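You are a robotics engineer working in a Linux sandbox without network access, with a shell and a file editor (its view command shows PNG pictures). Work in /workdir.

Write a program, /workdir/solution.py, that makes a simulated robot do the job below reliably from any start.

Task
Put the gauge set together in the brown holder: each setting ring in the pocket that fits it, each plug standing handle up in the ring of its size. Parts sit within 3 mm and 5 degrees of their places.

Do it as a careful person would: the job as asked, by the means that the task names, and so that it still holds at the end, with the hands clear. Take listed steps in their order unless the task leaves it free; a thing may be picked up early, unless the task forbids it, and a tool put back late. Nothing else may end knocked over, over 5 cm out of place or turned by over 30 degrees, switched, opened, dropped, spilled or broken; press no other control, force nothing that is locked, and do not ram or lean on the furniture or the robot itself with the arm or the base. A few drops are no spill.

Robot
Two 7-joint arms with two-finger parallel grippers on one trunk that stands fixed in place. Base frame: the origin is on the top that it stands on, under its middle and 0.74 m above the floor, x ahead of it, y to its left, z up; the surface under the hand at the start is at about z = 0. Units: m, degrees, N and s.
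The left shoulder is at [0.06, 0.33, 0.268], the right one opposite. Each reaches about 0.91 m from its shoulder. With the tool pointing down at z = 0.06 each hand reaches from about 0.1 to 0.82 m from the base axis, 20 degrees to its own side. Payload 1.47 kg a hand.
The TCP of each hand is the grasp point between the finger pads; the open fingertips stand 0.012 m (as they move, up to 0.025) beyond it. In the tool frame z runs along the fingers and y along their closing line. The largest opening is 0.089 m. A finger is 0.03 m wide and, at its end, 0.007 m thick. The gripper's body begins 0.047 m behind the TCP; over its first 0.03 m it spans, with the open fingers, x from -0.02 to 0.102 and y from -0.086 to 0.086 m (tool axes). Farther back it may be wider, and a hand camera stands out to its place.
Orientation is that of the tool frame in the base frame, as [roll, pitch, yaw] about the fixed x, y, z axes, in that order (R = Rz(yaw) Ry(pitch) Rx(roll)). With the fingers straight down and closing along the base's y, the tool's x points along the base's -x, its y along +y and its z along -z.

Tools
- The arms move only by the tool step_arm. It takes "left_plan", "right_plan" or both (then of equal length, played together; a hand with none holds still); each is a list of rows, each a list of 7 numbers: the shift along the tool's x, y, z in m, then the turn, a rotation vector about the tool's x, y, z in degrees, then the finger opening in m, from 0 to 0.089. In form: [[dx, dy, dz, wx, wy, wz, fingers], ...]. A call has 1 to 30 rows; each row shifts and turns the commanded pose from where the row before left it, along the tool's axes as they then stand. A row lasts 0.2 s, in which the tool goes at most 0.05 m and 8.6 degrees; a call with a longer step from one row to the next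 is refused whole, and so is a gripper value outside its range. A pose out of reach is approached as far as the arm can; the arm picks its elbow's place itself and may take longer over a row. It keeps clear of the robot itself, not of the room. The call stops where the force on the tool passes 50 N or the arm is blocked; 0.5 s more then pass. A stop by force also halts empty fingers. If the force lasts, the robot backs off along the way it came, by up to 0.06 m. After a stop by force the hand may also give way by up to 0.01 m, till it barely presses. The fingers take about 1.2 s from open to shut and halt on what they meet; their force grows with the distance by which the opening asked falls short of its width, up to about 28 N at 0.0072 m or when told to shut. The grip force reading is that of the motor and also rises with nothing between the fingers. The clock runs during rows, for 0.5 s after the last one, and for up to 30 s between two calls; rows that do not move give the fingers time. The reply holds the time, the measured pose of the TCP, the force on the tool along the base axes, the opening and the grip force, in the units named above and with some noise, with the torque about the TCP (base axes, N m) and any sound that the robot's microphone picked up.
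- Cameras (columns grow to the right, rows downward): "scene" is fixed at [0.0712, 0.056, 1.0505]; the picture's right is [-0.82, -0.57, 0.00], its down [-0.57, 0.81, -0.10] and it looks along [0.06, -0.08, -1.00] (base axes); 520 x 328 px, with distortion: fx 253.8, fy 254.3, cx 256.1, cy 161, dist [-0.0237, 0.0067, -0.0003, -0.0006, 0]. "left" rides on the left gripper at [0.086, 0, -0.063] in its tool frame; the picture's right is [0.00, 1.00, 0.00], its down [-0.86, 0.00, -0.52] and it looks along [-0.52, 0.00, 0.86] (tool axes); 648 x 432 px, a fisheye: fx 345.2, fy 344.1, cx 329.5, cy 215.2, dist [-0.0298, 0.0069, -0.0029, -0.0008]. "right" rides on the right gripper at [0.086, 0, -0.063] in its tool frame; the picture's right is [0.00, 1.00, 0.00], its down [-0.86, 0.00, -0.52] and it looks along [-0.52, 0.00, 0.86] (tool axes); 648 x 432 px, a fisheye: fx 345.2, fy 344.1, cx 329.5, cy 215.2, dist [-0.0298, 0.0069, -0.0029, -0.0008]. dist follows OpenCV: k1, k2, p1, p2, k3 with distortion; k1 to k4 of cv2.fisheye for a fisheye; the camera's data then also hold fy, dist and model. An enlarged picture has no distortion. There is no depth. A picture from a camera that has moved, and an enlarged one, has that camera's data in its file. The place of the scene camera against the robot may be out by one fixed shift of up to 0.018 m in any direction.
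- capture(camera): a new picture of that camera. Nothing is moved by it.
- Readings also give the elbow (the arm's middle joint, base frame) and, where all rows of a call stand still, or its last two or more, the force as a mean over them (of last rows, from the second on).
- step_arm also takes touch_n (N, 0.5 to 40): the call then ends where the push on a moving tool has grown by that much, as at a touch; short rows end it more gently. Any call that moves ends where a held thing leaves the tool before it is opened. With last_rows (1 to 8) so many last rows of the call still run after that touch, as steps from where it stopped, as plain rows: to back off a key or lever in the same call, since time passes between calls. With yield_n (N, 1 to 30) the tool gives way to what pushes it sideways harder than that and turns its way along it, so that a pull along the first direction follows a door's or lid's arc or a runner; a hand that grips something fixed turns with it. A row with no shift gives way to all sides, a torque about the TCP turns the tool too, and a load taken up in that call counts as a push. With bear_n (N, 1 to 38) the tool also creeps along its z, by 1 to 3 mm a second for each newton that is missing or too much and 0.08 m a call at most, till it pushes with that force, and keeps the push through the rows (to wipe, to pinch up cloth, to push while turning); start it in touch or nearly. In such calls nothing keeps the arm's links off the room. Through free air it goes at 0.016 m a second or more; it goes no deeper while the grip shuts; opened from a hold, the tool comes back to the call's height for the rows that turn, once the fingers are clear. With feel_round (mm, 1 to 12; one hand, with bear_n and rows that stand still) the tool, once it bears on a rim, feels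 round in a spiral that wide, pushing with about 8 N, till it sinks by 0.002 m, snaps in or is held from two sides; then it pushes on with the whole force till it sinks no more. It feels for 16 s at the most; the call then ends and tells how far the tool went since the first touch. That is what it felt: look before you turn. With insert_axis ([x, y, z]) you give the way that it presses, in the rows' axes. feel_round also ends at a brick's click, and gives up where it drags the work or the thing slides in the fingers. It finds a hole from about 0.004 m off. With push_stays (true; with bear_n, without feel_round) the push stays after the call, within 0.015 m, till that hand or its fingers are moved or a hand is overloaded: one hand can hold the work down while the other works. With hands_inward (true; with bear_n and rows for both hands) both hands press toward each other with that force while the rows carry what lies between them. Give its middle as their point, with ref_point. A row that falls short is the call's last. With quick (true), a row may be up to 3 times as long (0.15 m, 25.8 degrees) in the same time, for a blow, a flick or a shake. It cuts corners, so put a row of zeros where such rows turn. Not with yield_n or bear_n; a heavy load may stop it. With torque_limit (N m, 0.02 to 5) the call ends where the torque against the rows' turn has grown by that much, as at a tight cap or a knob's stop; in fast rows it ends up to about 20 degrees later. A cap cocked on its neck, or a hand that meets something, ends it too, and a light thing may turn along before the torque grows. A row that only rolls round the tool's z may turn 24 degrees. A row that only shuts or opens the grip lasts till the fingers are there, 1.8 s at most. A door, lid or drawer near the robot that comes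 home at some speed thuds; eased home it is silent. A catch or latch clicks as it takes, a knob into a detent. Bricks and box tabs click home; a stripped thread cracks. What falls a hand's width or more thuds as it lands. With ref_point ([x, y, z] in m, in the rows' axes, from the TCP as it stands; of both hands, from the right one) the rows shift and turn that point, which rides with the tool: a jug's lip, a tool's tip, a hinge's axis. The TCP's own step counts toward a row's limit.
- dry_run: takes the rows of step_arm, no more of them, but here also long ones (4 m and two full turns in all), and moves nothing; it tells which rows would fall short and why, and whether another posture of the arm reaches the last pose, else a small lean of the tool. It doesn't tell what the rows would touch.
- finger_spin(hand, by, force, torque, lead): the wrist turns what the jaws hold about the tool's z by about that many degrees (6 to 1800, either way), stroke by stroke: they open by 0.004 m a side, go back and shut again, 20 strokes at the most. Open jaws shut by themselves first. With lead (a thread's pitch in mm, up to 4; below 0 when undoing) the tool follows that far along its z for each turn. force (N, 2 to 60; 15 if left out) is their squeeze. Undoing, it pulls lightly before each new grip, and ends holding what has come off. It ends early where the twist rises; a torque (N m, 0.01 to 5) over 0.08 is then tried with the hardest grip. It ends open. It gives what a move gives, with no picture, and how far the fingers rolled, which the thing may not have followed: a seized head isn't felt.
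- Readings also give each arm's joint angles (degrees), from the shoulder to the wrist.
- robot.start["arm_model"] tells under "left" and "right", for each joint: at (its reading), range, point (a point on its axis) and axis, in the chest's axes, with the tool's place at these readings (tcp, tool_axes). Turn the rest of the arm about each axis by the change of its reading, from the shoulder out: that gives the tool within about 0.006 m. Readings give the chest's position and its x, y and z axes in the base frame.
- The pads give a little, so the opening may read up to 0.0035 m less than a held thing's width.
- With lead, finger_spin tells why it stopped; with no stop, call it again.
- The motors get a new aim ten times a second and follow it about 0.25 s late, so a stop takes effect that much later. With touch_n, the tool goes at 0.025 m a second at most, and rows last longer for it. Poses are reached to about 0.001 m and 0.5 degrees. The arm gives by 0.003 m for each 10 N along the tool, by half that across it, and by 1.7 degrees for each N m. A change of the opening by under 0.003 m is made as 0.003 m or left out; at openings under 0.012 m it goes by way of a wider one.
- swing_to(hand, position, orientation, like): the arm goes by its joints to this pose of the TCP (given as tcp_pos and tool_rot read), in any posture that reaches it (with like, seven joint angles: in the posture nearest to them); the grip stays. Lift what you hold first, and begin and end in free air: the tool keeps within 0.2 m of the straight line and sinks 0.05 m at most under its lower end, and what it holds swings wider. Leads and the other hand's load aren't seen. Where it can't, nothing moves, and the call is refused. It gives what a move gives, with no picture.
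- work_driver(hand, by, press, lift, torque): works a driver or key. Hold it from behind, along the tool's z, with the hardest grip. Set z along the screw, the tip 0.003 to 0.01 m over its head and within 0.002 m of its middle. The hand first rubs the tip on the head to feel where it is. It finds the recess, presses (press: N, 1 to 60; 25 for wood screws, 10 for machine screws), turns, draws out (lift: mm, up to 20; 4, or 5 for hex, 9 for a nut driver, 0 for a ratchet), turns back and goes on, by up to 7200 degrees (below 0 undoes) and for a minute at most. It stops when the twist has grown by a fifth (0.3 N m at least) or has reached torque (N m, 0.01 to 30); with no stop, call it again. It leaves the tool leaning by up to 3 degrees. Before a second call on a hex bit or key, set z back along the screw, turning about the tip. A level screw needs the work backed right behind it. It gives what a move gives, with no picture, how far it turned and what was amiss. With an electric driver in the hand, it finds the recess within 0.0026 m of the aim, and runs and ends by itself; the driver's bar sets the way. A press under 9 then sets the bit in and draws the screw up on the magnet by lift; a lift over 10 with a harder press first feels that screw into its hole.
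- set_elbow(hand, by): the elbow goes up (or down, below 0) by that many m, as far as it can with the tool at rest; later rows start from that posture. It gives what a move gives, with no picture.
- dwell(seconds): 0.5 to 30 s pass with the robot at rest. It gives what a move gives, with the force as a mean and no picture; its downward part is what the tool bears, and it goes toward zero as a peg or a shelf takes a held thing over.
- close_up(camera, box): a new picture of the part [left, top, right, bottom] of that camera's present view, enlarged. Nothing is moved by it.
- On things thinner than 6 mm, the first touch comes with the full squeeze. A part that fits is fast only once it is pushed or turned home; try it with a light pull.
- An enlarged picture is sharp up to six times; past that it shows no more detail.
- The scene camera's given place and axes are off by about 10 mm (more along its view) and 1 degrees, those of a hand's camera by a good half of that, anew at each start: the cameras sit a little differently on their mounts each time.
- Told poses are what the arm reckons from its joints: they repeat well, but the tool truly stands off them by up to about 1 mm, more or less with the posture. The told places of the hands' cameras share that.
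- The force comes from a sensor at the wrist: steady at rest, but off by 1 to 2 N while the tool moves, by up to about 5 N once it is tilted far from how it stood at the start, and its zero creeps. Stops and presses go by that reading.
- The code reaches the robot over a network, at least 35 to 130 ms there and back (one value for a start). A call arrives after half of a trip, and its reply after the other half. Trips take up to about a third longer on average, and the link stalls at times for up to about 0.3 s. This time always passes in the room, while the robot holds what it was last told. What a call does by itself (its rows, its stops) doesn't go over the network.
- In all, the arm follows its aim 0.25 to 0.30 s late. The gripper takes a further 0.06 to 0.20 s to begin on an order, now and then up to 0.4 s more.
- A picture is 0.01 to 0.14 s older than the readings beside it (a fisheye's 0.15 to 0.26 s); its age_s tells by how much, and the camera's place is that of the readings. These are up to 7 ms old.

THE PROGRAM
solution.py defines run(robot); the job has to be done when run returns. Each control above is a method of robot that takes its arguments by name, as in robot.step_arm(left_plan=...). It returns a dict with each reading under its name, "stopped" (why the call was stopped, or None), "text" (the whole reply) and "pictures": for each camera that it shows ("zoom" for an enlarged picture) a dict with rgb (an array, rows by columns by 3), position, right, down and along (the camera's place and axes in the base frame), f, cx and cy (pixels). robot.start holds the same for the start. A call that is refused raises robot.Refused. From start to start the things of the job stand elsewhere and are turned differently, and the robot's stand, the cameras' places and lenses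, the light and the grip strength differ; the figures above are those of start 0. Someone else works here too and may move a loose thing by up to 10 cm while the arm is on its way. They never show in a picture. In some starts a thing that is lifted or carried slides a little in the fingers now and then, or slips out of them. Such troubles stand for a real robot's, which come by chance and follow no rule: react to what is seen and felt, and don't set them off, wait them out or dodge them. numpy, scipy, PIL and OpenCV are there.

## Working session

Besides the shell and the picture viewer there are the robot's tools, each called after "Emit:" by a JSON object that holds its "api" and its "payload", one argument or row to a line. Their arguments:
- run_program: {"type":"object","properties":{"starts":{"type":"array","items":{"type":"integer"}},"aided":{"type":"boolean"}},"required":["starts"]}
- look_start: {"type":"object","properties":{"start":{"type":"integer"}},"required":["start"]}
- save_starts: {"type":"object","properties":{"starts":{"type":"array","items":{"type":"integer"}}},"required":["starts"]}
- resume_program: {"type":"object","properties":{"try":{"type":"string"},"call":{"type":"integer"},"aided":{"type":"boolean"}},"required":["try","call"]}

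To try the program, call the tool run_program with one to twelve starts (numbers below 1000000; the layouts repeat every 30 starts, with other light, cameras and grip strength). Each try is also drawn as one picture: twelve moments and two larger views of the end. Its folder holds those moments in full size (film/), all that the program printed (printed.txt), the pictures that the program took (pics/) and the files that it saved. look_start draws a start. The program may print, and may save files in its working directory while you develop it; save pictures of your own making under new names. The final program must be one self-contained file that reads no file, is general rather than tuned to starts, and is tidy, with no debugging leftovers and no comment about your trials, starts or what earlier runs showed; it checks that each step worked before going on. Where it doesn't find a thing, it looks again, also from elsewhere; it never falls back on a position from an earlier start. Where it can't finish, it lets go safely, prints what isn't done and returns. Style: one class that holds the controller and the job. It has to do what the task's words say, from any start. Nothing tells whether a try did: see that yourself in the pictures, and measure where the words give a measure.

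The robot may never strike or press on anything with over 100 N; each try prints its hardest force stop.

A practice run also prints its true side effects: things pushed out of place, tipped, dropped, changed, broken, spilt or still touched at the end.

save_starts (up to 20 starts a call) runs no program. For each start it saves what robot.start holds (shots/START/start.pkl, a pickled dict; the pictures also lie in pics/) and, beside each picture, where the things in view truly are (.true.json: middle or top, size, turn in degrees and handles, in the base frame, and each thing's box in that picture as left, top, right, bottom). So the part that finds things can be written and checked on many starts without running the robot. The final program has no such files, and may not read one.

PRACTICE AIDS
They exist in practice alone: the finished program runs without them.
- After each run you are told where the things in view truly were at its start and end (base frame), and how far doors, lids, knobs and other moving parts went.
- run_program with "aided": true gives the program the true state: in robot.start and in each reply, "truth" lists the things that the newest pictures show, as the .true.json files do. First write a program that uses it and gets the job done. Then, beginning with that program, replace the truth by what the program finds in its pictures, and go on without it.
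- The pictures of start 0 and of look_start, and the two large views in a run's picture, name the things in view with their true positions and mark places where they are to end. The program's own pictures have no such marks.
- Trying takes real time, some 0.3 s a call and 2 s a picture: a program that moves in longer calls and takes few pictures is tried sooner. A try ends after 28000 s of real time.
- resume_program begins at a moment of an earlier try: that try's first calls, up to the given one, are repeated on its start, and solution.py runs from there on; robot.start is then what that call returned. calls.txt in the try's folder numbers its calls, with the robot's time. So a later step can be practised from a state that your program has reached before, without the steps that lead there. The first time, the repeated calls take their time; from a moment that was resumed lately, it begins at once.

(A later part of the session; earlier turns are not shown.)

```bash
cd /workdir && cat dev/p1b_vision.py
```

```text
def ring_edges(size):
    """Edges of a ring's top face: (feature, points, their directions, the side where the feature rises)."""
    outward = circle(48)
    along = np.cross(UP, outward)
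    outer = (RING_DIAMETERS[size] / 2 - RING_CHAMFER / 2) * outward + RING_HEIGHT * UP
    bore = BORES[size] / 2 * outward + (RING_HEIGHT - RING_CHAMFER) * UP
    return [("steel", outer, along, -outward), ("steel", bore[::2], along[::2], outward[::2])]


def plug_edges(size, eye, held):
    """Edges of a plug's green band and the outline of its handle, as seen from a point in its own frame.

    A held plug that is seen from the side shows its lean only together with its foot, against the table.
    """
    corners, normals = HANDLE_FLATS[size] / np.sqrt(3) * circle(6), circle(6, np.pi / 6)
    top = PLUG_HEIGHT - HANDLE_CHAMFER
    band, outline = [], []
    facing = normals @ unit(eye - 0.05 * UP) - HANDLE_FLATS[size] / 2 / np.linalg.norm(eye - 0.05 * UP)
    for k, normal in enumerate(normals):
        side = corners[(k + 1) % 6] - corners[k]
        points = corners[k] + np.linspace(0.15, 0.85, 6)[:, None] * side
        if facing[k] > 0.2:
            band += [(p + z * UP, side, sign * UP) for p in points for z, sign in zip(PLUG_BAND, (1, -1))]
        if (facing[k] < 0) == (eye[2] > PLUG_HEIGHT) or facing.max() < 0:
            chamfer_hidden = (eye - points[0] - top * UP) @ (normal + UP) < 0
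            bevel = HANDLE_CHAMFER * (UP - normal) * chamfer_hidden
            outline += [(p + top * UP + bevel, side, normal + UP) for p in points]
        if (facing[k] < 0) != (facing[k - 1] < 0):
            outline += [(corners[k] + z * UP, UP, corners[k]) for z in np.linspace(PLUG_BAND[1] + 0.002, top, 12)]
    narrow = 1 - held * PAD_GIVE / HANDLE_FLATS[size]
    outline = [(point * [narrow, narrow, 1], along, rising) for point, along, rising in outline]
    arc = turn(np.linspace(-0.8, 0.8, 16)[:, None] * UP) @ unit(eye * [1, 1, 0] + 1e-9)
    foot = [((BORES[size] / 2 - HEAD_CHAMFER) * d, np.cross(UP, d), -UP) for d in arc if held and eye[2] < PLUG_HEIGHT]
    edges = (("light", outline), ("green", band), ("table", foot))
    return [(name, *map(np.array, zip(*edge))) for name, edge in edges if edge]


def edge_marks(view, kind, size, pose, held=False):
    """Where a view should show a part's edges, and its scale there in pixels per metre."""
    foot, axes = pose
    marks = []
    edges = ring_edges(size) if kind == "ring" else plug_edges(size, (view.origin - foot) @ axes, held)
    for name, points, along, rising in edges:
        pixels, ahead, aside = project(view, foot + (points + 1e-4 * np.array([0 * along, unit(along), rising])) @ axes.T)
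        normals = unit((ahead - pixels)[:, ::-1] * [1, -1] + 1e-9)
        normals *= np.sign(np.sum(normals * (aside - pixels), axis=1, keepdims=True) + 1e-15)
        marks.append(Record(name=name, points=points, pixels=pixels, normals=normals))
    return marks, view.focal[0] / np.linalg.norm(foot + MIDDLE[kind] * axes[:, 2] - view.origin)


def best_shift(view, marks, scale, reach):
    """The shift in the picture, within a reach in metres, at which most of the marks lie on edges."""
    step = max(0.0007 * scale, 1.0)
    steps = np.arange(-int(reach * scale / step), int(reach * scale / step) + 1) * step
    shifts = np.stack(np.meshgrid(steps, steps), axis=-1).reshape(-1, 1, 2)
    score = 0
    for mark in marks:
        high, low = (sample(feature(view, mark.name), mark.pixels + shifts + (side * 1.3 * step - BLOOM) * mark.normals)
                     for side in (1, -1))
        rise = np.nan_to_num(high - low) / EDGE_RISE[mark.name]
        score += np.sqrt(np.clip(rise - 0.3, 0, 4)).mean(axis=1)
    return score.max(), shifts[score.argmax(), 0]


def fit_pose(view, kind, size, guesses, slack, reach, held=False):
    """Fit a part's edges to a view, starting from the guess that suits it best.

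    The slack tells how far the pose is likely to be off, along and about the part's axes, or
    the tool's if the part is held. Each feature's bloom is fitted along with the pose.
    The result's share tells how much of its least supported edge lies where the pose puts it.
    """
    shifts = [best_shift(view, *edge_marks(view, kind, size, guess, held), reach) for guess in guesses]
    chosen = int(np.argmax([score for score, _ in shifts]))
    guess, shift = guesses[chosen], shifts[chosen][1]
    basis = view.tool[1] if held else guess[1]
    hinges = align(-basis[:, 2], guess[1][:, 2]) @ basis if held else basis
    slack = np.r_[slack, 0.2 if kind == "plug" else 0.0]

    def posed(x):
        axes = turn(hinges @ (slack[3:] * x[3:6])) @ guess[1]
        return guess[0] + MIDDLE[kind] * (guess[1] - axes)[:, 2] + basis @ (slack[:3] * x[:3]), axes

    def misses(x):
        foot, axes = posed(x)
        across = np.sum((project(view, foot + points @ axes.T) - targets) * normals, axis=1)
        return (across - BLOOM - 0.6 * x[blooms]) / (0.0002 * scale + 0.2)

    x, prior = np.zeros(8), 3 * np.eye(8)
    for window in (0.0016, 0.0011, 0.0007, 0.0007):
        marks, scale = edge_marks(view, kind, size, posed(x), held)
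        targets, strong, blooms = [], [], []
        for mark in marks:
            index = 7 if mark.name == "green" else 6
            expected = mark.pixels + shift - (BLOOM + 0.6 * x[index]) * mark.normals
            offsets, rise = find_steps(feature(view, mark.name), expected, mark.normals, window * scale)
            targets += list(expected + offsets[:, None] * mark.normals)
            strong += list(rise > EDGE_RISE[mark.name])
            blooms += [index] * len(rise)
        points, normals = np.vstack([m.points for m in marks]), np.vstack([m.normals for m in marks])
        targets, weights = np.array(targets), np.array(strong, float)
        for _ in range(5):
            miss = misses(x)
            jacobian = np.array([misses(x + 0.01 * d) - miss for d in np.eye(8)]) / 0.01
            x = x - np.linalg.solve(jacobian * weights @ jacobian.T + prior, jacobian @ (weights * miss) + prior @ x)
            weights = strong / (1 + (misses(x) / 1.5) ** 2)
        shift = 0.0
    shares = [group.mean() for group in np.split(weights > 0.3, np.cumsum([len(m.points) for m in marks])[:-1])]
    return Record(kind=kind, size=size, pose=posed(x), shares=shares, share=min(shares),
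                  quality=weights.mean() - 0.01 * x @ x)


def peaks(points, scores, least, spacing, most):
    """Indices of the best scores whose points keep a spacing from each other."""
    chosen, scores = [], np.nan_to_num(scores, nan=-1.0)
    while len(chosen) < most and len(scores) and scores.max() > least:
        chosen.append(scores.argmax())
        scores = np.where(np.linalg.norm(points - points[chosen[-1]], axis=1) < spacing, -1.0, scores)
    return chosen


def ring_seeds(view, lost):
    """Likely rings in a view: bright annuli with a darker bore, flat on the table unless of a size that was lost."""
    cell = 0.002
    grid = level_grid(*(np.arange(c - 0.5, c + 0.5, cell) for c in view.origin[:2]), RING_HEIGHT)
    steel = sample(feature(view, "steel"), project(view, grid))
    steel = np.nan_to_num(steel, nan=np.nanmedian(steel))
    offsets = np.arange(-18, 19) * cell
    radius = np.hypot(offsets[:, None], offsets)

    def mean(low, high):
        kernel = ((radius >= low) & (radius < high)).astype(np.float32)
        return cv2.filter2D(steel, -1, kernel / kernel.sum())

    scores = np.max([mean(bore / 2 + 0.002, outer / 2 - 0.001)
                     - np.maximum(mean(outer / 2 + 0.002, outer / 2 + 0.007), mean(0, bore / 2 - 0.001) - 0.05)
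                     for bore, outer in zip(BORES, RING_DIAMETERS)], axis=0)
    points, scores = grid[scores > 0.1], scores[scores > 0.1]
    seeds = []
    for i in peaks(points, scores, 0.1, 0.025, 10):
        fits = [fit_pose(view, "ring", size, [pose_at("ring", points[i], np.eye(3))], LEVEL_SLACK, 0.005) for size in SIZES]
        fits += [measure_ring(view, points[i], UP, [size], 0.005) for size in lost]
        fit = max(fits, key=lambda fit: fit.quality)
        seeds.append(Record(kind="ring", score=scores[i] + fit.quality, middle=middle_of("ring", fit.pose),
                            axis=fit.pose[1][:, 2], view=view))
    return seeds


def plug_scores(view, middles, axis):
    """How much a view looks like a dark handle with a green band, for handles with these middles and axes."""
    sight = unit(view.origin - middles)
    side = unit(np.cross(axis, sight) + 1e-9)
    front = np.cross(side, axis)

    def mean(name, places):
        points = np.stack([middles + (z - MIDDLE["plug"]) * axis + s * side + f * front for z, s, f in places])
        return sample(feature(view, name), project(view, points)).mean(axis=0)

    heights = (0.042, 0.05, 0.058, 0.066)
    inside = mean("light", [(z, s, 0) for z in heights for s in (-0.0035, 0.0035)] + [(0.07, 0, -0.002)])
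    flanks = [mean("light", [(z, s, 0) for z in heights]) for s in (-0.0115, 0.0115)]
    beyond = mean("light", [(0.073, s, -0.011) for s in (-0.004, 0.004)])
    band = mean("green", [(np.mean(PLUG_BAND), s, 0.007) for s in (-0.003, 0, 0.003)])
    band *= np.minimum(np.linalg.norm(np.cross(axis, sight), axis=1) / 0.4, 1)
    contrast = np.minimum(np.minimum(*flanks), beyond + 0.3) - inside
    head = mean("light", [(z, s, 0) for z in (0.008, 0.014, 0.02) for s in (-0.002, 0.002)])
    return np.minimum(contrast, 0.6) + 0.2 * contrast + 2 * band + np.clip(head - inside - 0.3, -0.4, 0) * (axis[:, 2] < 0.7)


def plug_seeds(view, lost):
    """Likely plugs in a view: standing ones by their dark handles and, if any was lost, lying ones by their bands."""
    light, scale = feature(view, "light"), view.focal[0] / view.origin[2]
    kernel = np.ones((2 * int(0.017 * scale) + 1,) * 2, np.uint8)
    dark = cv2.morphologyEx(np.nan_to_num(light, nan=np.nanmin(light)), cv2.MORPH_BLACKHAT, kernel) > 0.35

    def places(mask, height):
        stride = max(int(0.0018 * scale), 1)
        points = meet_level(view, rays(view, np.argwhere(mask[::stride, ::stride])[:, ::-1] * stride), height)
        return points[np.linalg.norm(points - view.origin, axis=1) < 0.62]

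    families = [(places(ndimage.binary_erosion(dark & ~view.hidden, np.ones((3, 3))), MIDDLE["plug"] + STAND_FLOOR / 2), UP)]
    if lost:
        bands = places(np.nan_to_num(feature(view, "green")) > 0.22, 0.009)
        families += [(bands + TO_BAND * axis, axis) for axis in circle(24)]
    middles = np.vstack([points for points, _ in families])
    axes = np.vstack([np.tile(axis, (len(points), 1)) for points, axis in families])
    scores = plug_scores(view, middles, axes)
    return [Record(kind="plug", score=scores[i], middle=middles[i], axis=axes[i], view=view)
            for i in peaks(slid_to(view, middles - TO_BAND * axes, 0.04), scores, 0.5, 0.022, 16)]


def seeds_in(view, kind, lost):
    return (ring_seeds if kind == "ring" else plug_seeds)(view, lost)


def plug_size_evidence(view, fit):
    """How plainly a view shows both flanks and the shoulder of the measuring head that a fitted plug should have."""
    foot, axis, radius = fit.pose[0], fit.pose[1][:, 2], BORES[fit.size] / 2
    side = unit(np.cross(axis, view.origin - foot))
    front = np.cross(side, axis)
    angles = np.radians(np.linspace(-75, 75, 25))[:, None]
    arc = np.cos(angles) * front + np.sin(angles) * side
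    heights = np.linspace(0.008, 0.020, 25)[:, None] * axis
    channels = [np.log(c + 12) for c in cv2.split(cv2.GaussianBlur(view.rgb.astype(np.float32), (0, 0), 1.0))]

    def contrast(centres, outward):
        radii = radius + np.arange(-0.0009, 0.001, 0.00015)[:, None, None]
        values = np.array([sample(c, project(view, foot + centres + radii * outward)) for c in channels])
        return np.nan_to_num(values[:, 4:] - values[:, :-4])

    flanks = [np.linalg.norm(contrast(heights, s * side).mean(axis=2), axis=0).max() for s in (1, -1)]
    shoulder = np.median(np.linalg.norm(contrast(PLUG_SHOULDER * axis - 0.0003 * arc, arc), axis=0).max(axis=0))
    return min(flanks) * np.sqrt(min(shoulder, 1.5))


def middle_of(kind, pose):
    return pose[0] + MIDDLE[kind] * pose[1][:, 2]


def pose_at(kind, middle, axes):
    return middle - MIDDLE[kind] * axes[:, 2], axes


def squared(kind, pose):
    """A pose in the frame of the tool after the fingers have shut on the part, which centres and straightens it."""
    axis = pose[1][:, 2]
    return pose_at(kind, middle_of(kind, pose) * [1, 0, 1], align(axis, unit(axis * [1, 0, 1])) @ pose[1])


def outline_of(kind, size, pose, margin=0.0):
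    """Points round the foot and the top of a part."""
    radius, height = (RING_DIAMETERS[size] / 2, RING_HEIGHT) if kind == "ring" else (0.0125, PLUG_HEIGHT)
    rim = (radius + margin) * circle(12)
    return pose[0] + np.vstack([rim - margin * UP, rim + (height + margin) * UP]) @ pose[1].T


def slid_to(view, points, height):
    """The points at a height that a view shows in the same places as the given ones."""
    return meet_level(view, (points - view.origin) @ view.axes, height)


def measure_ring(view, middle, axis, sizes, reach, floor=0.0):
    """The ring that fits a close view best near a guess: flat on a floor, or at another height and perhaps leaning."""
    def best_fit(guesses, slack):
        return max((fit_pose(view, "ring", size, guesses, slack, reach) for size in sizes), key=lambda fit: fit.quality)

    flat = best_fit([pose_at("ring", slid_to(view, middle, RING_HEIGHT + floor), np.eye(3))], LEVEL_SLACK)
    if flat.quality > 0.85:
        return flat
    leans = turn(np.vstack([np.zeros(3), 0.25 * circle(6), 0.55 * circle(12)]))
    other = best_fit([pose_at("ring", middle, align(UP, axis))]
                     + [pose_at("ring", slid_to(view, middle, RING_HEIGHT + height), lean)
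                        for height in (0.0, 0.008, 0.018, 0.03) for lean in leans], FREE_SLACK)
    differs = abs(other.pose[0][2] - floor) > 0.0045 or tilt_of(other.pose[1]) > 6
    return other if differs and other.quality > flat.quality + 0.1 else flat


def lying_pose(view, size, middle, heading):
    """A plug that a view shows at a place and that rests on the table: on its handle, and on its head if that is thicker."""
    slope = max(BORES[size] - HANDLE_FLATS[size], 0) / 2 / (PLUG_HEIGHT - PLUG_SHOULDER)
    axis = unit(heading - slope * UP)
    side = np.cross(UP, heading)
    height = HANDLE_FLATS[size] / 2 + slope * (PLUG_HEIGHT - MIDDLE["plug"])
    return pose_at("plug", slid_to(view, middle, height), np.column_stack([side, np.cross(axis, side), axis]))


def measure_plug(view, middle, axis, size, reach):
    """The plug of a size that fits a close view best near a guess: upright, lying on the table, or in any other way."""
    def upright_fit(place):
        guesses = [pose_at("plug", place, turn(spin * UP)) for spin in HANDLE_SPINS]
        return fit_pose(view, "plug", size, guesses, UPRIGHT_SLACK, reach)

    if axis[2] > 0.7:
        usual = upright_fit(middle)
    else:
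        headings = turn(np.radians(np.arange(-12, 13, 4))[:, None] * UP) @ unit(axis * [1, 1, 0])
        guesses = [lying_pose(view, size, middle + TO_BAND * (heading - axis), heading) for heading in headings]
        usual = fit_pose(view, "plug", size, guesses, LYING_SLACK, reach)
    if usual.quality > 0.8:
        return usual
    band = middle - TO_BAND * axis
    sight = unit(view.origin - band)
    directions = [turn(0.26 * tip * unit(np.cross(axis, sight))) @ turn(swing * sight) @ axis
                  for tip in range(-6, 7) for swing in (-0.1, 0, 0.1)]
    guesses = [pose_at("plug", slid_to(view, band, band[2] + 0.014 * rise) + TO_BAND * direction,
                       align(UP, direction) @ turn(spin * UP))
               for direction in directions for rise in range(-2, 3) for spin in HANDLE_SPINS[::2]]
    guesses = [pose for pose in guesses
               if pose[1][2, 2] > -0.8 and -0.012 < outline_of("plug", size, pose)[:, 2].min() < 0.036]
    other = fit_pose(view, "plug", size, guesses, FREE_SLACK, reach) if guesses else usual
    if tilt_of(other.pose[1]) < 6:
        other = upright_fit(middle_of("plug", other.pose))
    return other if other.quality > usual.quality + 0.12 else usual
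```

```bash
cd /workdir && cat dev/p2_motion.py
```

```text
class GaugeSetJob:
    """Controller and job. A step that fails raises RuntimeError, and the job recovers from it."""

    def __init__(self, robot):
        self.robot = robot
        self.troubles = (RuntimeError, ValueError, robot.Refused)
        self.state = robot.start
        self.opening = dict.fromkeys(HANDS, OPEN)
        self.aim = {hand: self.pose(hand) for hand in HANDS}
        self.load = dict.fromkeys(HANDS)
        self.arms = {hand: self.arm_model(hand) for hand in HANDS}
        self.mount = {hand: np.zeros(6) for hand in HANDS}
        self.camera = {}
        for hand in HANDS:
            view = self.make_view(hand, robot.start["pictures"][hand])
            position, axes = view.tool
            self.camera[hand] = Record(offset=(view.origin - position) @ axes,
                                       along=view.axes[:, 2] @ axes, wide=view)
        self.terrain = np.full((len(MAP_X), len(MAP_Y)), CLUTTER_HEIGHT)
        self.table = Record(front=0.66, right=-0.56, left=0.5)
        self.pockets = None
        self.parts = [Record(kind=kind, size=size, pose=None, last_seen=None, grasp=None, grip=None,
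                             tries=0, plans=[], doubted=False, done=False)
                      for kind in ("ring", "plug") for size in SIZES]

    # Kinematics

    def pose(self, hand):
        axes = Rotation.from_euler("xyz", self.state[f"{hand}_tool_rot"], degrees=True)
        return np.array(self.state[f"{hand}_tcp_pos"], float), axes.as_matrix()

    def joints(self, hand):
        return np.radians(self.state[f"{hand}_joint angles"])

    def arm_model(self, hand):
        model = self.state["arm_model"][hand]
        chest = np.array(self.state["chest position"])
        axes = unit(np.array(model["axis"]))
        low, high = np.radians(model["range"]).T
        return Record(at=np.radians(model["at"]), low=low, high=high, axes=axes,
                      points=chest + model["point"], tcp=chest + model["tcp"],
                      tool=np.array(model["tool_axes"]).T,
                      skew=np.array([np.cross(np.eye(3), axis) for axis in axes]))

    def forward(self, hand, q):
        """TCP, tool axes, joint points and joint axes for a batch of postures."""
        arm = self.arms[hand]
        rotation, shift = np.tile(np.eye(3), (len(q), 1, 1)), np.zeros((len(q), 3))
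        points, axes = np.empty((2, len(q), 7, 3))
        for i, skew in enumerate(arm.skew):
            points[:, i] = rotation @ arm.points[i] + shift
            axes[:, i] = rotation @ arm.axes[i]
            angle = (q[:, i] - arm.at[i])[:, None, None]
            rotation = rotation @ (np.eye(3) + np.sin(angle) * skew + (1 - np.cos(angle)) * (skew @ skew))
            shift = points[:, i] - rotation @ arm.points[i]
        return rotation @ arm.tcp + shift, rotation @ arm.tool, points, axes

    def pose_of(self, hand, posture):
        tcp, tool = self.forward(hand, posture[None])[:2]
        return tcp[0], tool[0]

    def inverse(self, hand, positions, axes, seeds, steps=30):
        """Postures near the seeds that reach a batch of poses, and which of them do reach."""
        arm, q = self.arms[hand], seeds
        for step in range(steps + 1):
            tcp, tool, points, joint_axes = self.forward(hand, q)
            error = np.hstack([positions - tcp, 0.25 * rotvec_of(axes @ tool.transpose(0, 2, 1))])
            miss = np.linalg.norm(error, axis=1)
            if step == steps or miss.max() < 3e-4:
                return q, miss < 1e-3
            jacobian = np.concatenate([np.cross(joint_axes, tcp[:, None] - points), 0.25 * joint_axes], 2)
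            pull = (jacobian @ error[..., None])[..., 0]
            jacobian[((q < arm.low + 0.03) & (pull < 0)) | ((q > arm.high - 0.03) & (pull > 0))] = 0
            normal = jacobian.transpose(0, 2, 1) @ jacobian + 2e-4 * np.eye(6)
            change = (jacobian @ np.linalg.solve(normal, error[..., None]))[..., 0]
            change *= np.minimum(1, 0.4 / (np.abs(change).max(axis=1, keepdims=True) + 1e-9))
            q = np.clip(q + change, arm.low + 0.02, arm.high - 0.02)

    def clearances(self, hand, q):
        """Gaps of a batch of postures to the robot itself, to the walls and to the table."""
        tcp, tool, points, axes = self.forward(hand, q)
        shoulder, upper, elbow, wrist = (points[:, None, i] for i in (0, 2, 3, 4))
        forearm = wrist + SIDE[hand] * axes[:, None, 4] * np.array([0, 0.08, 0.16])[:, None]
        centres = np.concatenate([tcp[:, None] + HAND_SPHERES[:, :3] @ tool.transpose(0, 2, 1), forearm], 1)
        radii = np.r_[HAND_SPHERES[:, 3], 0.055, 0.045, 0.045]
        housing = 0.04 * axes[:, None, 1]
        capsules = [(shoulder * [1, 1, 0], shoulder - 0.1 * UP, 0.074), (shoulder - 0.1 * UP, shoulder, 0.063),
                    (shoulder - housing, shoulder + housing, 0.053),
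                    (shoulder, shoulder + 0.6 * (upper - shoulder), 0.05)]
        capsules += [(np.array(a), np.array(b), radius) for a, b, radius in MAST]
        capsules += self.parked_capsules(OTHER[hand])
        robot = np.min([segment_distance(centres, a, b) - radii - radius for a, b, radius in capsules], (0, 2))
        outline = np.concatenate([centres, upper, elbow], axis=1)
        margin = np.r_[np.maximum(radii, 0.04), 0.055, 0.075]
        return robot, (self.wall_gap(outline) - margin).min(axis=1), (outline[..., 2] - margin).min(axis=1)

    def parked_capsules(self, hand):
        """Capsules (end, end, radius) that stand for an arm in its parking posture."""
        tcp, _, points, _ = self.forward(hand, PARKED[None])
        shoulder, upper, elbow, wrist = points[0, [0, 2, 3, 4]]
        inward = np.array([0, -SIDE[hand], 0])
        return [(shoulder * [1, 1, 0], shoulder, 0.075), (shoulder - 0.04 * inward, shoulder + 0.09 * inward, 0.065),
                (shoulder + 0.09 * inward, upper, 0.055), (elbow, wrist, 0.075), (wrist, tcp[0], 0.075)]

    def wall_gap(self, points):
        """Distance of points from the walls, and from the far left corner with its notice board."""
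        x, y, table = points[..., 0], points[..., 1], self.table
        return np.min([table.front - x, y - table.right, np.maximum(table.left - y, table.front - 0.29 - x)], axis=0)

    def posture_cost(self, hand, q):
        """Low for postures with the elbow up, the joints off their ends and room all round."""
        arm = self.arms[hand]
        robot, walls, _ = self.clearances(hand, q)
        points = self.forward(hand, q)[2]
        elbow, wrist = points[:, 3] - points[:, 0], points[:, 4] - points[:, 0]
        swivel = np.sum(elbow * unit(np.cross(wrist, UP)), axis=1)
        slack = np.minimum(q - arm.low, arm.high - q) / np.radians([35, 20, 35, 12, 12, 20, 50])
        cost = (swivel / 0.14) ** 2 + 1.5 * (np.abs(q[:, 4]) > 1.6) + 2 * (np.abs(q[:, 2]) > 1.6)
        cost += 2 * np.sum(np.clip(1 - slack, 0, 1) ** 2, axis=1)
        cost += 3 * np.clip(1 - q[:, 3] / 0.7, 0, 1) + 10 * np.clip(-elbow[:, 2] / 0.1, 0, None)
        cost += 5 * np.clip(1 - robot / 0.02, 0, None) ** 2 + 600 * np.clip(0.003 - robot, 0, None)
        cost += 9 * np.clip(1 - walls / 0.04, 0, None) ** 2
        return np.where((robot > -0.012) & (walls > -0.01), cost, np.inf)

    def rank(self, hand, options, moving=True):
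        """Options (pose, hover, cost) that the hand can take, cheapest first, each with its posture."""
        if not options:
            return []
        seeds = np.array([[swivel, -0.4, -swivel, 2.3, roll * np.sign(spin), -1.1 if roll else 1.1, spin]
                          for swivel in (0, 0.5, -0.5, 1.1, -1.1) for spin in (-1.8, 1.8)
                          for roll in (0, 2.8, -2.8)])
        index = np.repeat(np.arange(len(options)), len(seeds))
        positions, axes = (np.array([option.pose[k] for option in options])[index] for k in (0, 1))
        hovers = np.array([option.hover for option in options])[index]
        q = np.tile(seeds, (len(options), 1))
        reach = positions - self.arms[hand].points[0]
        q[:, 0] -= SIDE[hand] * np.arctan2(reach[:, 1], reach[:, 0])
        q, reached = self.inverse(hand, positions, axes, q)
        if not reached.any():
            return []
        q, index = q[reached], index[reached]
        above, reached = self.inverse(hand, hovers[reached], axes[reached], q, steps=12)
        cost = np.maximum(self.posture_cost(hand, q), self.posture_cost(hand, above))
        cost += np.array([option.cost for option in options])[index]
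        if moving:
            cost += 0.15 * np.linalg.norm(above - self.joints(hand), axis=1)
        ranked = {}
        for i in np.argsort(cost):
            family = (index[i], wrist_turn(above[i]))
            if reached[i] and np.isfinite(cost[i]) and family not in ranked:
                ranked[family] = Record(**{**vars(options[index[i]]), "hand": hand,
                                           "cost": cost[i], "posture": above[i]})
        return list(ranked.values())

    # Motion

    def rows(self, hand, poses, step=0.04, degrees=8.0):
        """Plan rows that take the commanded pose through the given poses in straight lines."""
        rows, (position, axes) = [], self.aim[hand]
        for goal, goal_axes in poses:
            rotvec = rotvec_of(axes.T @ goal_axes)
            count = int(max(np.linalg.norm(goal - position) / step, np.degrees(np.linalg.norm(rotvec)) / degrees)) + 1
            for i in range(count):
                shift = (goal - position) @ axes @ turn(rotvec * i / count)
                rows.append((np.r_[shift, np.degrees(rotvec)] / count).tolist() + [self.opening[hand]])
            position, axes = goal, goal_axes
        return rows

    def still(self, hand, count=1):
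        return [[0.0] * 6 + [self.opening[hand]]] * count

    def take_reply(self, hand, reply, aim):
        """Store the readings; the aim stands for the commanded pose while the tool is close to it."""
        self.state = reply
        position, axes = self.pose(hand)
        near = np.linalg.norm(aim[0] - position) < 0.002
        aligned = np.linalg.norm(rotvec_of(aim[1].T @ axes)) < 0.015
        self.aim[hand] = (aim[0] if near else position, aim[1] if aligned else axes)
        return reply["stopped"]

    def move(self, hand, *poses, step=0.04, **options):
        """Go through the poses; returns why the hand was stopped, or None."""
        rows = self.rows(hand, poses, step) + ([] if options else self.still(hand))
        for first in range(0, len(rows), 30):
            reply = self.robot.step_arm(**{f"{hand}_plan": rows[first:first + 30]}, **options)
            if self.take_reply(hand, reply, poses[-1]):
                return reply["stopped"]
        return None

    def go(self, hand, *poses, **options):
        """A move through free air, which has to arrive."""
        stopped = self.move(hand, *poses, **options)
        if stopped or np.linalg.norm(self.pose(hand)[0] - poses[-1][0]) > 0.006:
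            raise RuntimeError(f"the {hand} hand did not arrive: {stopped or 'out of reach'}")

    def press_down(self, hand, **options):
        """Creep straight down until the hand bears on something with a light force."""
        self.state = self.robot.step_arm(**{f"{hand}_plan": self.still(hand, 12)}, bear_n=6,
                                         insert_axis=(-self.aim[hand][1][2]).tolist(), **options)
        self.aim[hand] = self.pose(hand)

    def set_fingers(self, hand, opening):
        self.opening[hand] = float(np.clip(opening, 0, OPEN))
        reply = self.robot.step_arm(**{f"{hand}_plan": self.still(hand, 2)})
        self.take_reply(hand, reply, self.aim[hand])
        return reply[f"{hand}_width"]

    def dry_run(self, hand, poses, step=0.06, degrees=25.0):
        rows = self.rows(hand, poses, step, degrees)
        if len(rows) > 30:
            return self.dry_run(hand, poses, step * 1.5, degrees * 1.5)
        return self.robot.dry_run(**{f"{hand}_plan": rows})["text"]

    def in_reach(self, hand, *poses):
        return "fall short" not in self.dry_run(hand, poses)

    def lowest_point(self, hand, axes):
        """How far the hand and its load reach below the TCP at an orientation."""
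        points = self.hand_points(self.state[f"{hand}_width"])
        if self.load[hand]:
            points = np.vstack([points, self.load[hand].grip[0]])
        return -(points @ axes[2]).min()

    def rise(self, hand, height):
        """Lift until the lowest point of hand and load is at a height; give way where the robot is in the way."""
        position, axes = self.aim[hand]
        lift = height + self.lowest_point(hand, axes) - position[2]
        if lift < 0.004:
            return
        away = [unit((position - self.arms[side].points[0]) * [1, 1, 0]) for side in HANDS]
        drifts = (np.zeros(3), -axes[:, 2] * [1, 1, 0], *away, np.array([1.0, 0, 0]))
        for straight, slope in ((min(lift, 0.03), 0.6), (0.0, 1.2)):
            for drift in drifts:
                path = [(position + straight * UP, axes), (position + lift * UP + (lift - straight) * slope * drift, axes)]
                if self.in_reach(hand, *path):
                    return self.go(hand, *path, step=0.025)
        raise RuntimeError(f"the {hand} hand found no way up")

    def swing(self, hand, pose, posture):
        orientation = Rotation.from_matrix(pose[1]).as_euler("xyz", degrees=True)
        try:
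            reply = self.robot.swing_to(hand=hand, position=pose[0].tolist(), orientation=orientation.tolist(),
                                        like=np.degrees(posture).tolist())
        except self.robot.Refused:
            return False
        if self.take_reply(hand, reply, pose):
            raise RuntimeError(f"the {hand} hand was stopped on its way: {reply['stopped']}")
        return True

    def swing_costs(self, hand, postures):
        """Cost of turning the joints evenly between any two postures.

        A way is barred if it nears the walls or the things, and dear if it nears the robot or takes the tool far afield.
        """
        i, j = np.triu_indices(len(postures), 1)
        q = np.linspace(postures[i], postures[j], 16).reshape(-1, 7)
        tcp = self.forward(hand, q)[0].reshape(16, -1, 3)
        gaps = np.reshape([*self.clearances(hand, q), tcp[..., 2].ravel()], (4, 16, -1))
        enough = np.array([0.008, 0.02, 0.14, np.inf])[:, None]
        robot, walls, table, sink = np.minimum(gaps[:, [0, -1]].min(axis=1), enough) - gaps.min(axis=1)
        stray = segment_distance(tcp, tcp[0], tcp[-1]).max(axis=0)
        cost = 1 + np.linalg.norm(postures[i] - postures[j], axis=1) + RISK_COST * ((sink > 0.045) | (stray > 0.19))
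        cost += RISK_COST * np.clip(robot / 0.004 - 1, 0, 3)
        costs = np.zeros((len(postures),) * 2)
        costs[i, j] = costs[j, i] = np.where((walls > 0.004) | (table > 0.025), np.inf, cost)
        return costs

    def stopovers(self, hand, ends):
        """Postures with room all round that may lie between two others: arm raised, wrist as it is or nearly straight."""
< truncated lines 272-280 >
...the other arm out to the front."""
        position, axes = self.aim[hand]
        front = (np.r_[0.36, 0.05 * SIDE[OTHER[hand]], position[2]], axes)
        if np.linalg.norm((position - self.arms[OTHER[hand]].points[0])[:2]) < 0.2 and self.in_reach(hand, front):
            self.go(hand, front)

    def travel(self, hand, pose, posture):
        """Swing to a pose high over the table, by way of other postures if the direct way is not clear."""
        self.rise(hand, SWING_HEIGHT)
        self.leave_other_arm(hand)
        ends = np.array([posture, self.joints(hand)])
        postures, here = np.vstack([ends, self.stopovers(hand, ends)]), 1
        refused = np.zeros((len(postures),) * 2, bool)
        for _ in range(6):
            postures[here] = self.joints(hand)
            costs = np.where(refused | refused.T, np.inf, self.swing_costs(hand, postures))
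            step = dijkstra(costs, indices=0, return_predecessors=True)[1][here]
            if step < 0:
                break
            if not self.swing(hand, self.pose_of(hand, postures[step]) if step else pose, postures[step]):
                refused[here, step] = True
            elif step == 0:
                return True
            else:
                here = step
        return False

    def visit(self, hand, options, tries=6):
        """Go to the hover point of the best option from which the hand gets on to its pose."""
        for option in self.rank(hand, options)[:tries]:
            if self.travel(hand, (option.hover, option.pose[1]), option.posture):
                if option.hover is option.pose[0]:
                    return True
                if self.in_reach(hand, option.pose):
                    self.go(hand, option.pose)
                    return True
        return False

    def park(self, hand):
        """Take the hand high up to its own side, out of the other one's way."""
        pose = self.pose_of(hand, PARKED)
        if np.linalg.norm(self.pose(hand)[0] - pose[0]) > 0.02 and not self.travel(hand, pose, PARKED):
            raise RuntimeError(f"the {hand} hand found no way to its side")

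    def hand_points(self, opening):
        """Points on the outside of the fingers, gripper body, camera and wrist, in tool axes."""
        tip, half = fingertip(opening), opening / 2
        fingers = [[x, side * (half + y), tip - z] for x in (-0.015, 0, 0.015) for side in (-1, 1)
                   for y, z in ((0.001, 0), (0.008, 0), (0.016, 0.02), (0.03, 0.045))]
        body = [[x, y, -0.047] for x in (-0.02, 0.02) for y in (-0.07, -0.035, 0, 0.035, 0.07)]
        camera = [[x, y, z] for x in (0.07, 0.102) for y in (-0.02, 0.02) for z in (-0.047, -0.08)]
        wrist = [0.048 * circle(8) - z * UP for z in (0.1, 0.15, 0.2, 0.25)]
        return np.vstack([fingers, body, camera, *wrist])

    # Pictures

    def make_view(self, hand, picture):
        left, _, right = np.linalg.svd(np.array([picture[k] for k in ("right", "down", "along")]).T)
        fisheye = picture.get("model") == "fisheye"
        view = Record(hand=hand, rgb=picture["rgb"], features={}, tool=self.pose(hand),
                      told=(np.array(picture["position"], float), left @ right),
                      focal=np.array([picture["f"], picture.get("fy", picture["f"])]),
                      centre=np.array([picture["cx"], picture["cy"]]),
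                      dist=np.r_[np.array(picture["dist"])[::-1], 1] if fisheye else None)
        self.apply_mount(view, self.mount[hand])
        view.hidden = self.finger_mask(view) if fisheye else np.zeros(view.rgb.shape[:2], bool)
        return view

    @staticmethod
    def apply_mount(view, mount):
        """Correct the told camera pose by a shift and a turn in the camera's own axes."""
        view.origin = view.told[0] + view.told[1] @ mount[:3]
        view.axes = view.told[1] @ turn(mount[3:])

    def finger_mask(self, view):
        """Pixels of a whole picture that show the fingers or lie outside the lens's circle."""
        width = self.state[f"{view.hand}_width"]
        mask = (cv2.dilate(view.rgb.max(axis=2), np.ones((5, 5))) < 4).astype(np.uint8)
        for side in (-1, 1):
            corners = np.array([[x, side * (width / 2 + y), fingertip(width) - z] for x in (-0.02, 0.02)
                                for y, z in ((-0.006, -0.006), (0.016, -0.006), (-0.006, 0.08), (0.045, 0.07))])
            outline = project(view, view.tool[0] + corners @ view.tool[1].T)
            cv2.fillConvexPoly(mask, cv2.convexHull(outline.astype(np.int32)), 1)
        return cv2.dilate(mask, np.ones((9, 9))) > 0

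    def picture(self, hand):
        return self.make_view(hand, self.robot.capture(camera=hand)["pictures"][hand])

    def close_up(self, hand, points):
        """An enlarged picture that takes in the given points of the base frame."""
        wide = self.camera[hand].wide
        position, axes = self.pose(hand)
        self.apply_mount(wide, self.mount[hand])
        pixels = project(wide, wide.tool[0] + (points - position) @ axes @ wide.tool[1].T)
        size = np.array(wide.rgb.shape[1::-1])
        half = np.clip(np.ptp(pixels, axis=0).max() / 2 + 6, 54, size[1] / 2)
        middle = np.clip((pixels.min(axis=0) + pixels.max(axis=0)) / 2, half, size - half)
        box = np.r_[middle - half, middle + half].astype(int).tolist()
        return self.make_view(hand, self.robot.close_up(camera=hand, box=box)["pictures"]["zoom"])

    def aim_camera(self, hand, target, distance, yaws, pitch, costs=None):
        """Bring the camera to a distance from a point, looking at it, at one of the yaws."""
        camera, options = self.camera[hand], []
        for i, yaw in enumerate(yaws):
            axes = tool_axes(yaw, pitch)
            position = target - axes @ (camera.offset + distance * camera.along)
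            lift = SWING_HEIGHT + self.lowest_point(hand, axes) - position[2]
            options.append(Record(pose=(position, axes), hover=position + lift * UP if lift > 0 else position,
                                  cost=0 if costs is None else costs[i]))
        if not self.visit(hand, options, tries=4):
            return False
        self.set_fingers(hand, OPEN)
        return True

    # The table and the holder

    def overview(self, hand):
        """A whole picture, which also adds to the map."""
        view = self.picture(hand)
        self.chart(view)
        return view

    def chart(self, view):
        """Mark where a view shows the bare table. The walls are taken to stand at its edges."""
        grid = level_grid(MAP_X, MAP_Y, 0.0)
        steep = np.linalg.norm(grid[..., :2] - view.origin[:2], axis=-1) < 2 * view.origin[2]
        colour = np.nan_to_num(sample(feature(view, "table"), project(view, grid))) * steep
        if (colour > 0.2).any():
            self.terrain[colour > max(0.2, 0.5 * np.median(colour[colour > 0.2]))] = 0.0
        wide = ndimage.binary_opening(self.terrain == 0, np.ones((9, 9)))
        table = self.table
        table.front = np.max(MAP_X[wide.any(axis=1)] - 0.01, initial=table.front)
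        table.right = np.min(MAP_Y[wide.any(axis=0)] + 0.01, initial=table.right)
        far_strip = wide[np.abs(table.front - 0.16 - MAP_X) < 0.04]
        table.left = np.max(MAP_Y[far_strip.all(axis=0)] - 0.01, initial=table.left)

    def scan(self, hand, attempt=0):
        """Overlapping pictures of the hand's half of the table; each attempt looks from other places."""
        self.park(OTHER[hand])
        shift, yaw = ((0.0, 180), (0.05, 140), (-0.04, 220))[attempt % 3]
        views = []
        for y in (-0.06, -0.30, -0.54) if hand == "right" else (0.16, 0.34):
            for x, pitch in ((0.22, 3), (0.46, 36)):
                target = np.array([x + shift, max(y + shift, self.table.right + 0.18), 0.0])
                if self.aim_camera(hand, target, 0.40 - abs(shift), (yaw - 15, yaw, yaw + 15), pitch, (0.5, 0, 0.5)):
                    views.append(self.overview(hand))
        return views

    @staticmethod
    def felt_patches(view):
        """Middle and radius of each round patch of red felt in a view."""
        cell = 0.001
        xs, ys = (np.arange(c - 0.45, c + 0.45, cell) for c in view.origin[:2])
        felt = np.nan_to_num(sample(feature(view, "felt"), project(view, level_grid(xs, ys, HOLDER_TOP))))
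        mask = ndimage.binary_opening(ndimage.gaussian_filter(felt, 1.0) > 0.5, np.ones((5, 5)))
        patches = []
        for contour in cv2.findContours(mask.astype(np.uint8), cv2.RETR_EXTERNAL, cv2.CHAIN_APPROX_NONE)[0]:
            (j, i), radius = cv2.minEnclosingCircle(contour)
            if 0.012 < radius * cell < 0.035 and cv2.contourArea(contour) > 0.65 * np.pi * radius ** 2:
                patches.append(np.array([xs[0] + i * cell, ys[0] + j * cell, radius * cell]))
        return patches

    def find_pockets(self, views):
        """Rough middles of the pockets, smallest first; None unless the views show a row of all five."""
        patches = np.array([patch for view in views for patch in self.felt_patches(view)]).reshape(-1, 3)
        close = np.linalg.norm(patches[:, None, :2] - patches[:, :2], axis=-1) < 0.02
        pockets = [np.median(patches[close[i]], axis=0) for i in peaks(patches, close.sum(axis=1), 0, 0.035, 5)]
        if len(pockets) < len(BORES):
            return None
        pockets = np.array(sorted(pockets, key=lambda pocket: pocket[2]))
        gaps = np.linalg.norm(np.diff(pockets[:, :2], axis=0), axis=1) - POCKET_RADII[1:] - POCKET_RADII[:-1]
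        return pockets[:, :2] if np.abs(pockets[:, 2] - POCKET_RADII).max() < 0.005 and gaps.max() < 0.04 else None

    @staticmethod
    def pocket_rim(view, middle, radius, reach):
        """Rays to a pocket's rim near a guess, with the middle that they give; None if it isn't seen."""
        outward = circle(72)
        middle = np.r_[middle[:2], HOLDER_TOP]
        for reach in (reach, 0.0015):
            pixels = project(view, middle + radius * outward)
            normals = project(view, middle + (radius + reach) * outward) - pixels
            span = np.median(np.linalg.norm(normals, axis=1))
            offsets, rise = find_steps(feature(view, "light"), pixels, unit(normals), min(span, 30))
            seen = rise > 0.1
            if seen.mean() < 0.45:
                return None
            directions = rays(view, (pixels + offsets[:, None] * unit(normals))[seen])
            points = meet_level(view, directions, HOLDER_TOP)[:, :2]
            fit = least_squares(lambda c: np.linalg.norm(points - c[:2], axis=1) - c[2], np.r_[middle[:2], radius],
                                loss="cauchy", f_scale=0.0003, x_scale=0.001)
            middle[:2] = fit.x[:2]
        good = np.abs(fit.fun) < 0.0006
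        if good.sum() < 0.45 * len(outward) or abs(fit.x[2] - radius) > 0.003:
            return None
        return Record(rays=directions[good], middle=middle, share=good.sum() / len(outward))

    def calibrate(self, hand, views):
        """Add looks at the pockets from all round to the views; fit their places and the camera's mounting."""
        self.park(OTHER[hand])
        nearest = self.pockets[np.argsort(np.linalg.norm(self.pockets - [0.3, 0.2 * SIDE[hand]], axis=1))]
        wanted = len(views) + 5
        for yaw, pitch, which in ((0, 0, 1), (80, 25, 2), (180, -5, 0), (280, 25, 2), (330, 20, 0),
                                  (130, 0, 1), (230, 0, 2), (30, 10, 0), (180, 20, 1)):
            target = np.r_[nearest[which], HOLDER_TOP]
            if len(views) < wanted and self.aim_camera(hand, target, 0.21, (yaw - 20, yaw, yaw + 20), pitch, (0.3, 0, 0.3)):
                views.append(self.overview(hand))
        sightings = []
        for view in views:
            for patch in self.felt_patches(view):
                distance = np.linalg.norm(self.pockets - patch[:2], axis=1)
                size = distance.argmin()
                rim = self.pocket_rim(view, patch, POCKET_RADII[size], 0.005)
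                steep = np.linalg.norm(patch[:2] - view.origin[:2]) < 0.9 * view.origin[2]
                if distance[size] < 0.026 and steep and rim and rim.share > 0.75:
                    sightings.append(Record(view=view, size=size, rays=rim.rays[::2]))
        if len({id(sighting.view) for sighting in sightings}) < 4:
            raise RuntimeError(f"the {hand} camera sees too little of the holder")

        def residuals(x):
            pockets, errors = x[6:].reshape(-1, 2), []
            for sighting in sightings:
                self.apply_mount(sighting.view, x[:6])
                points = meet_level(sighting.view, sighting.rays, HOLDER_TOP)
                radii = np.linalg.norm(points[:, :2] - pockets[sighting.size], axis=1)
                errors.append((radii - radii.mean()) * 0.2 / np.linalg.norm(points - sighting.view.origin, axis=1))
            return np.concatenate(errors + [0.03 * x[:6], 0.01 * (pockets - self.pockets).ravel()])

        fit = least_squares(residuals, np.r_[np.zeros(6), self.pockets.ravel()],
                            loss="soft_l1", f_scale=0.0005, x_scale=0.01)
        if np.median(np.abs(fit.fun)) > 0.001:
            raise RuntimeError(f"the {hand} camera's pictures of the holder disagree")
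        self.mount[hand], self.pockets = fit.x[:6], fit.x[6:].reshape(-1, 2)
        for view in views:
            self.apply_mount(view, self.mount[hand])

    def heights(self, skip=None):
        """Map of the heights of all that stands on the table, but for one part."""
        off_holder = segment_distance(level_grid(MAP_X, MAP_Y, 0.0), *np.c_[self.pockets[[0, -1]], [0, 0]])
        heights = np.where(off_holder < 0.065, np.minimum(self.terrain, HOLDER_TOP), self.terrain)
        heights = ndimage.grey_opening(heights, 3)
        heights[off_holder < POCKET_RADII[-1] + 0.008] = HOLDER_TOP
        for part in self.parts:
            if part.pose is not None and part is not skip:
                inside = self.footprint(part, 0.002)
                heights[inside] = np.maximum(heights[inside], outline_of(part.kind, part.size, part.pose)[:, 2].max())
        return heights

    @staticmethod
    def footprint(part, margin):
        """Cells of the map within a margin of a part."""
        foot, axes = part.pose
        radius, height = (RING_DIAMETERS[part.size] / 2, RING_HEIGHT) if part.kind == "ring" else (0.011, PLUG_HEIGHT)
        ends = np.array([foot, foot + height * axes[:, 2]]) * [1, 1, 0]
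        return segment_distance(level_grid(MAP_X, MAP_Y, 0.0), *ends) < radius + margin

    @staticmethod
    def overlap(heights, points):
        """How far points reach below the heights of a map."""
        i = np.clip(np.rint((points[..., 0] - MAP_X[0]) / CELL).astype(int), 0, len(MAP_X) - 1)
        j = np.clip(np.rint((points[..., 1] - MAP_Y[0]) / CELL).astype(int), 0, len(MAP_Y) - 1)
        return heights[i, j] - points[..., 2]
```

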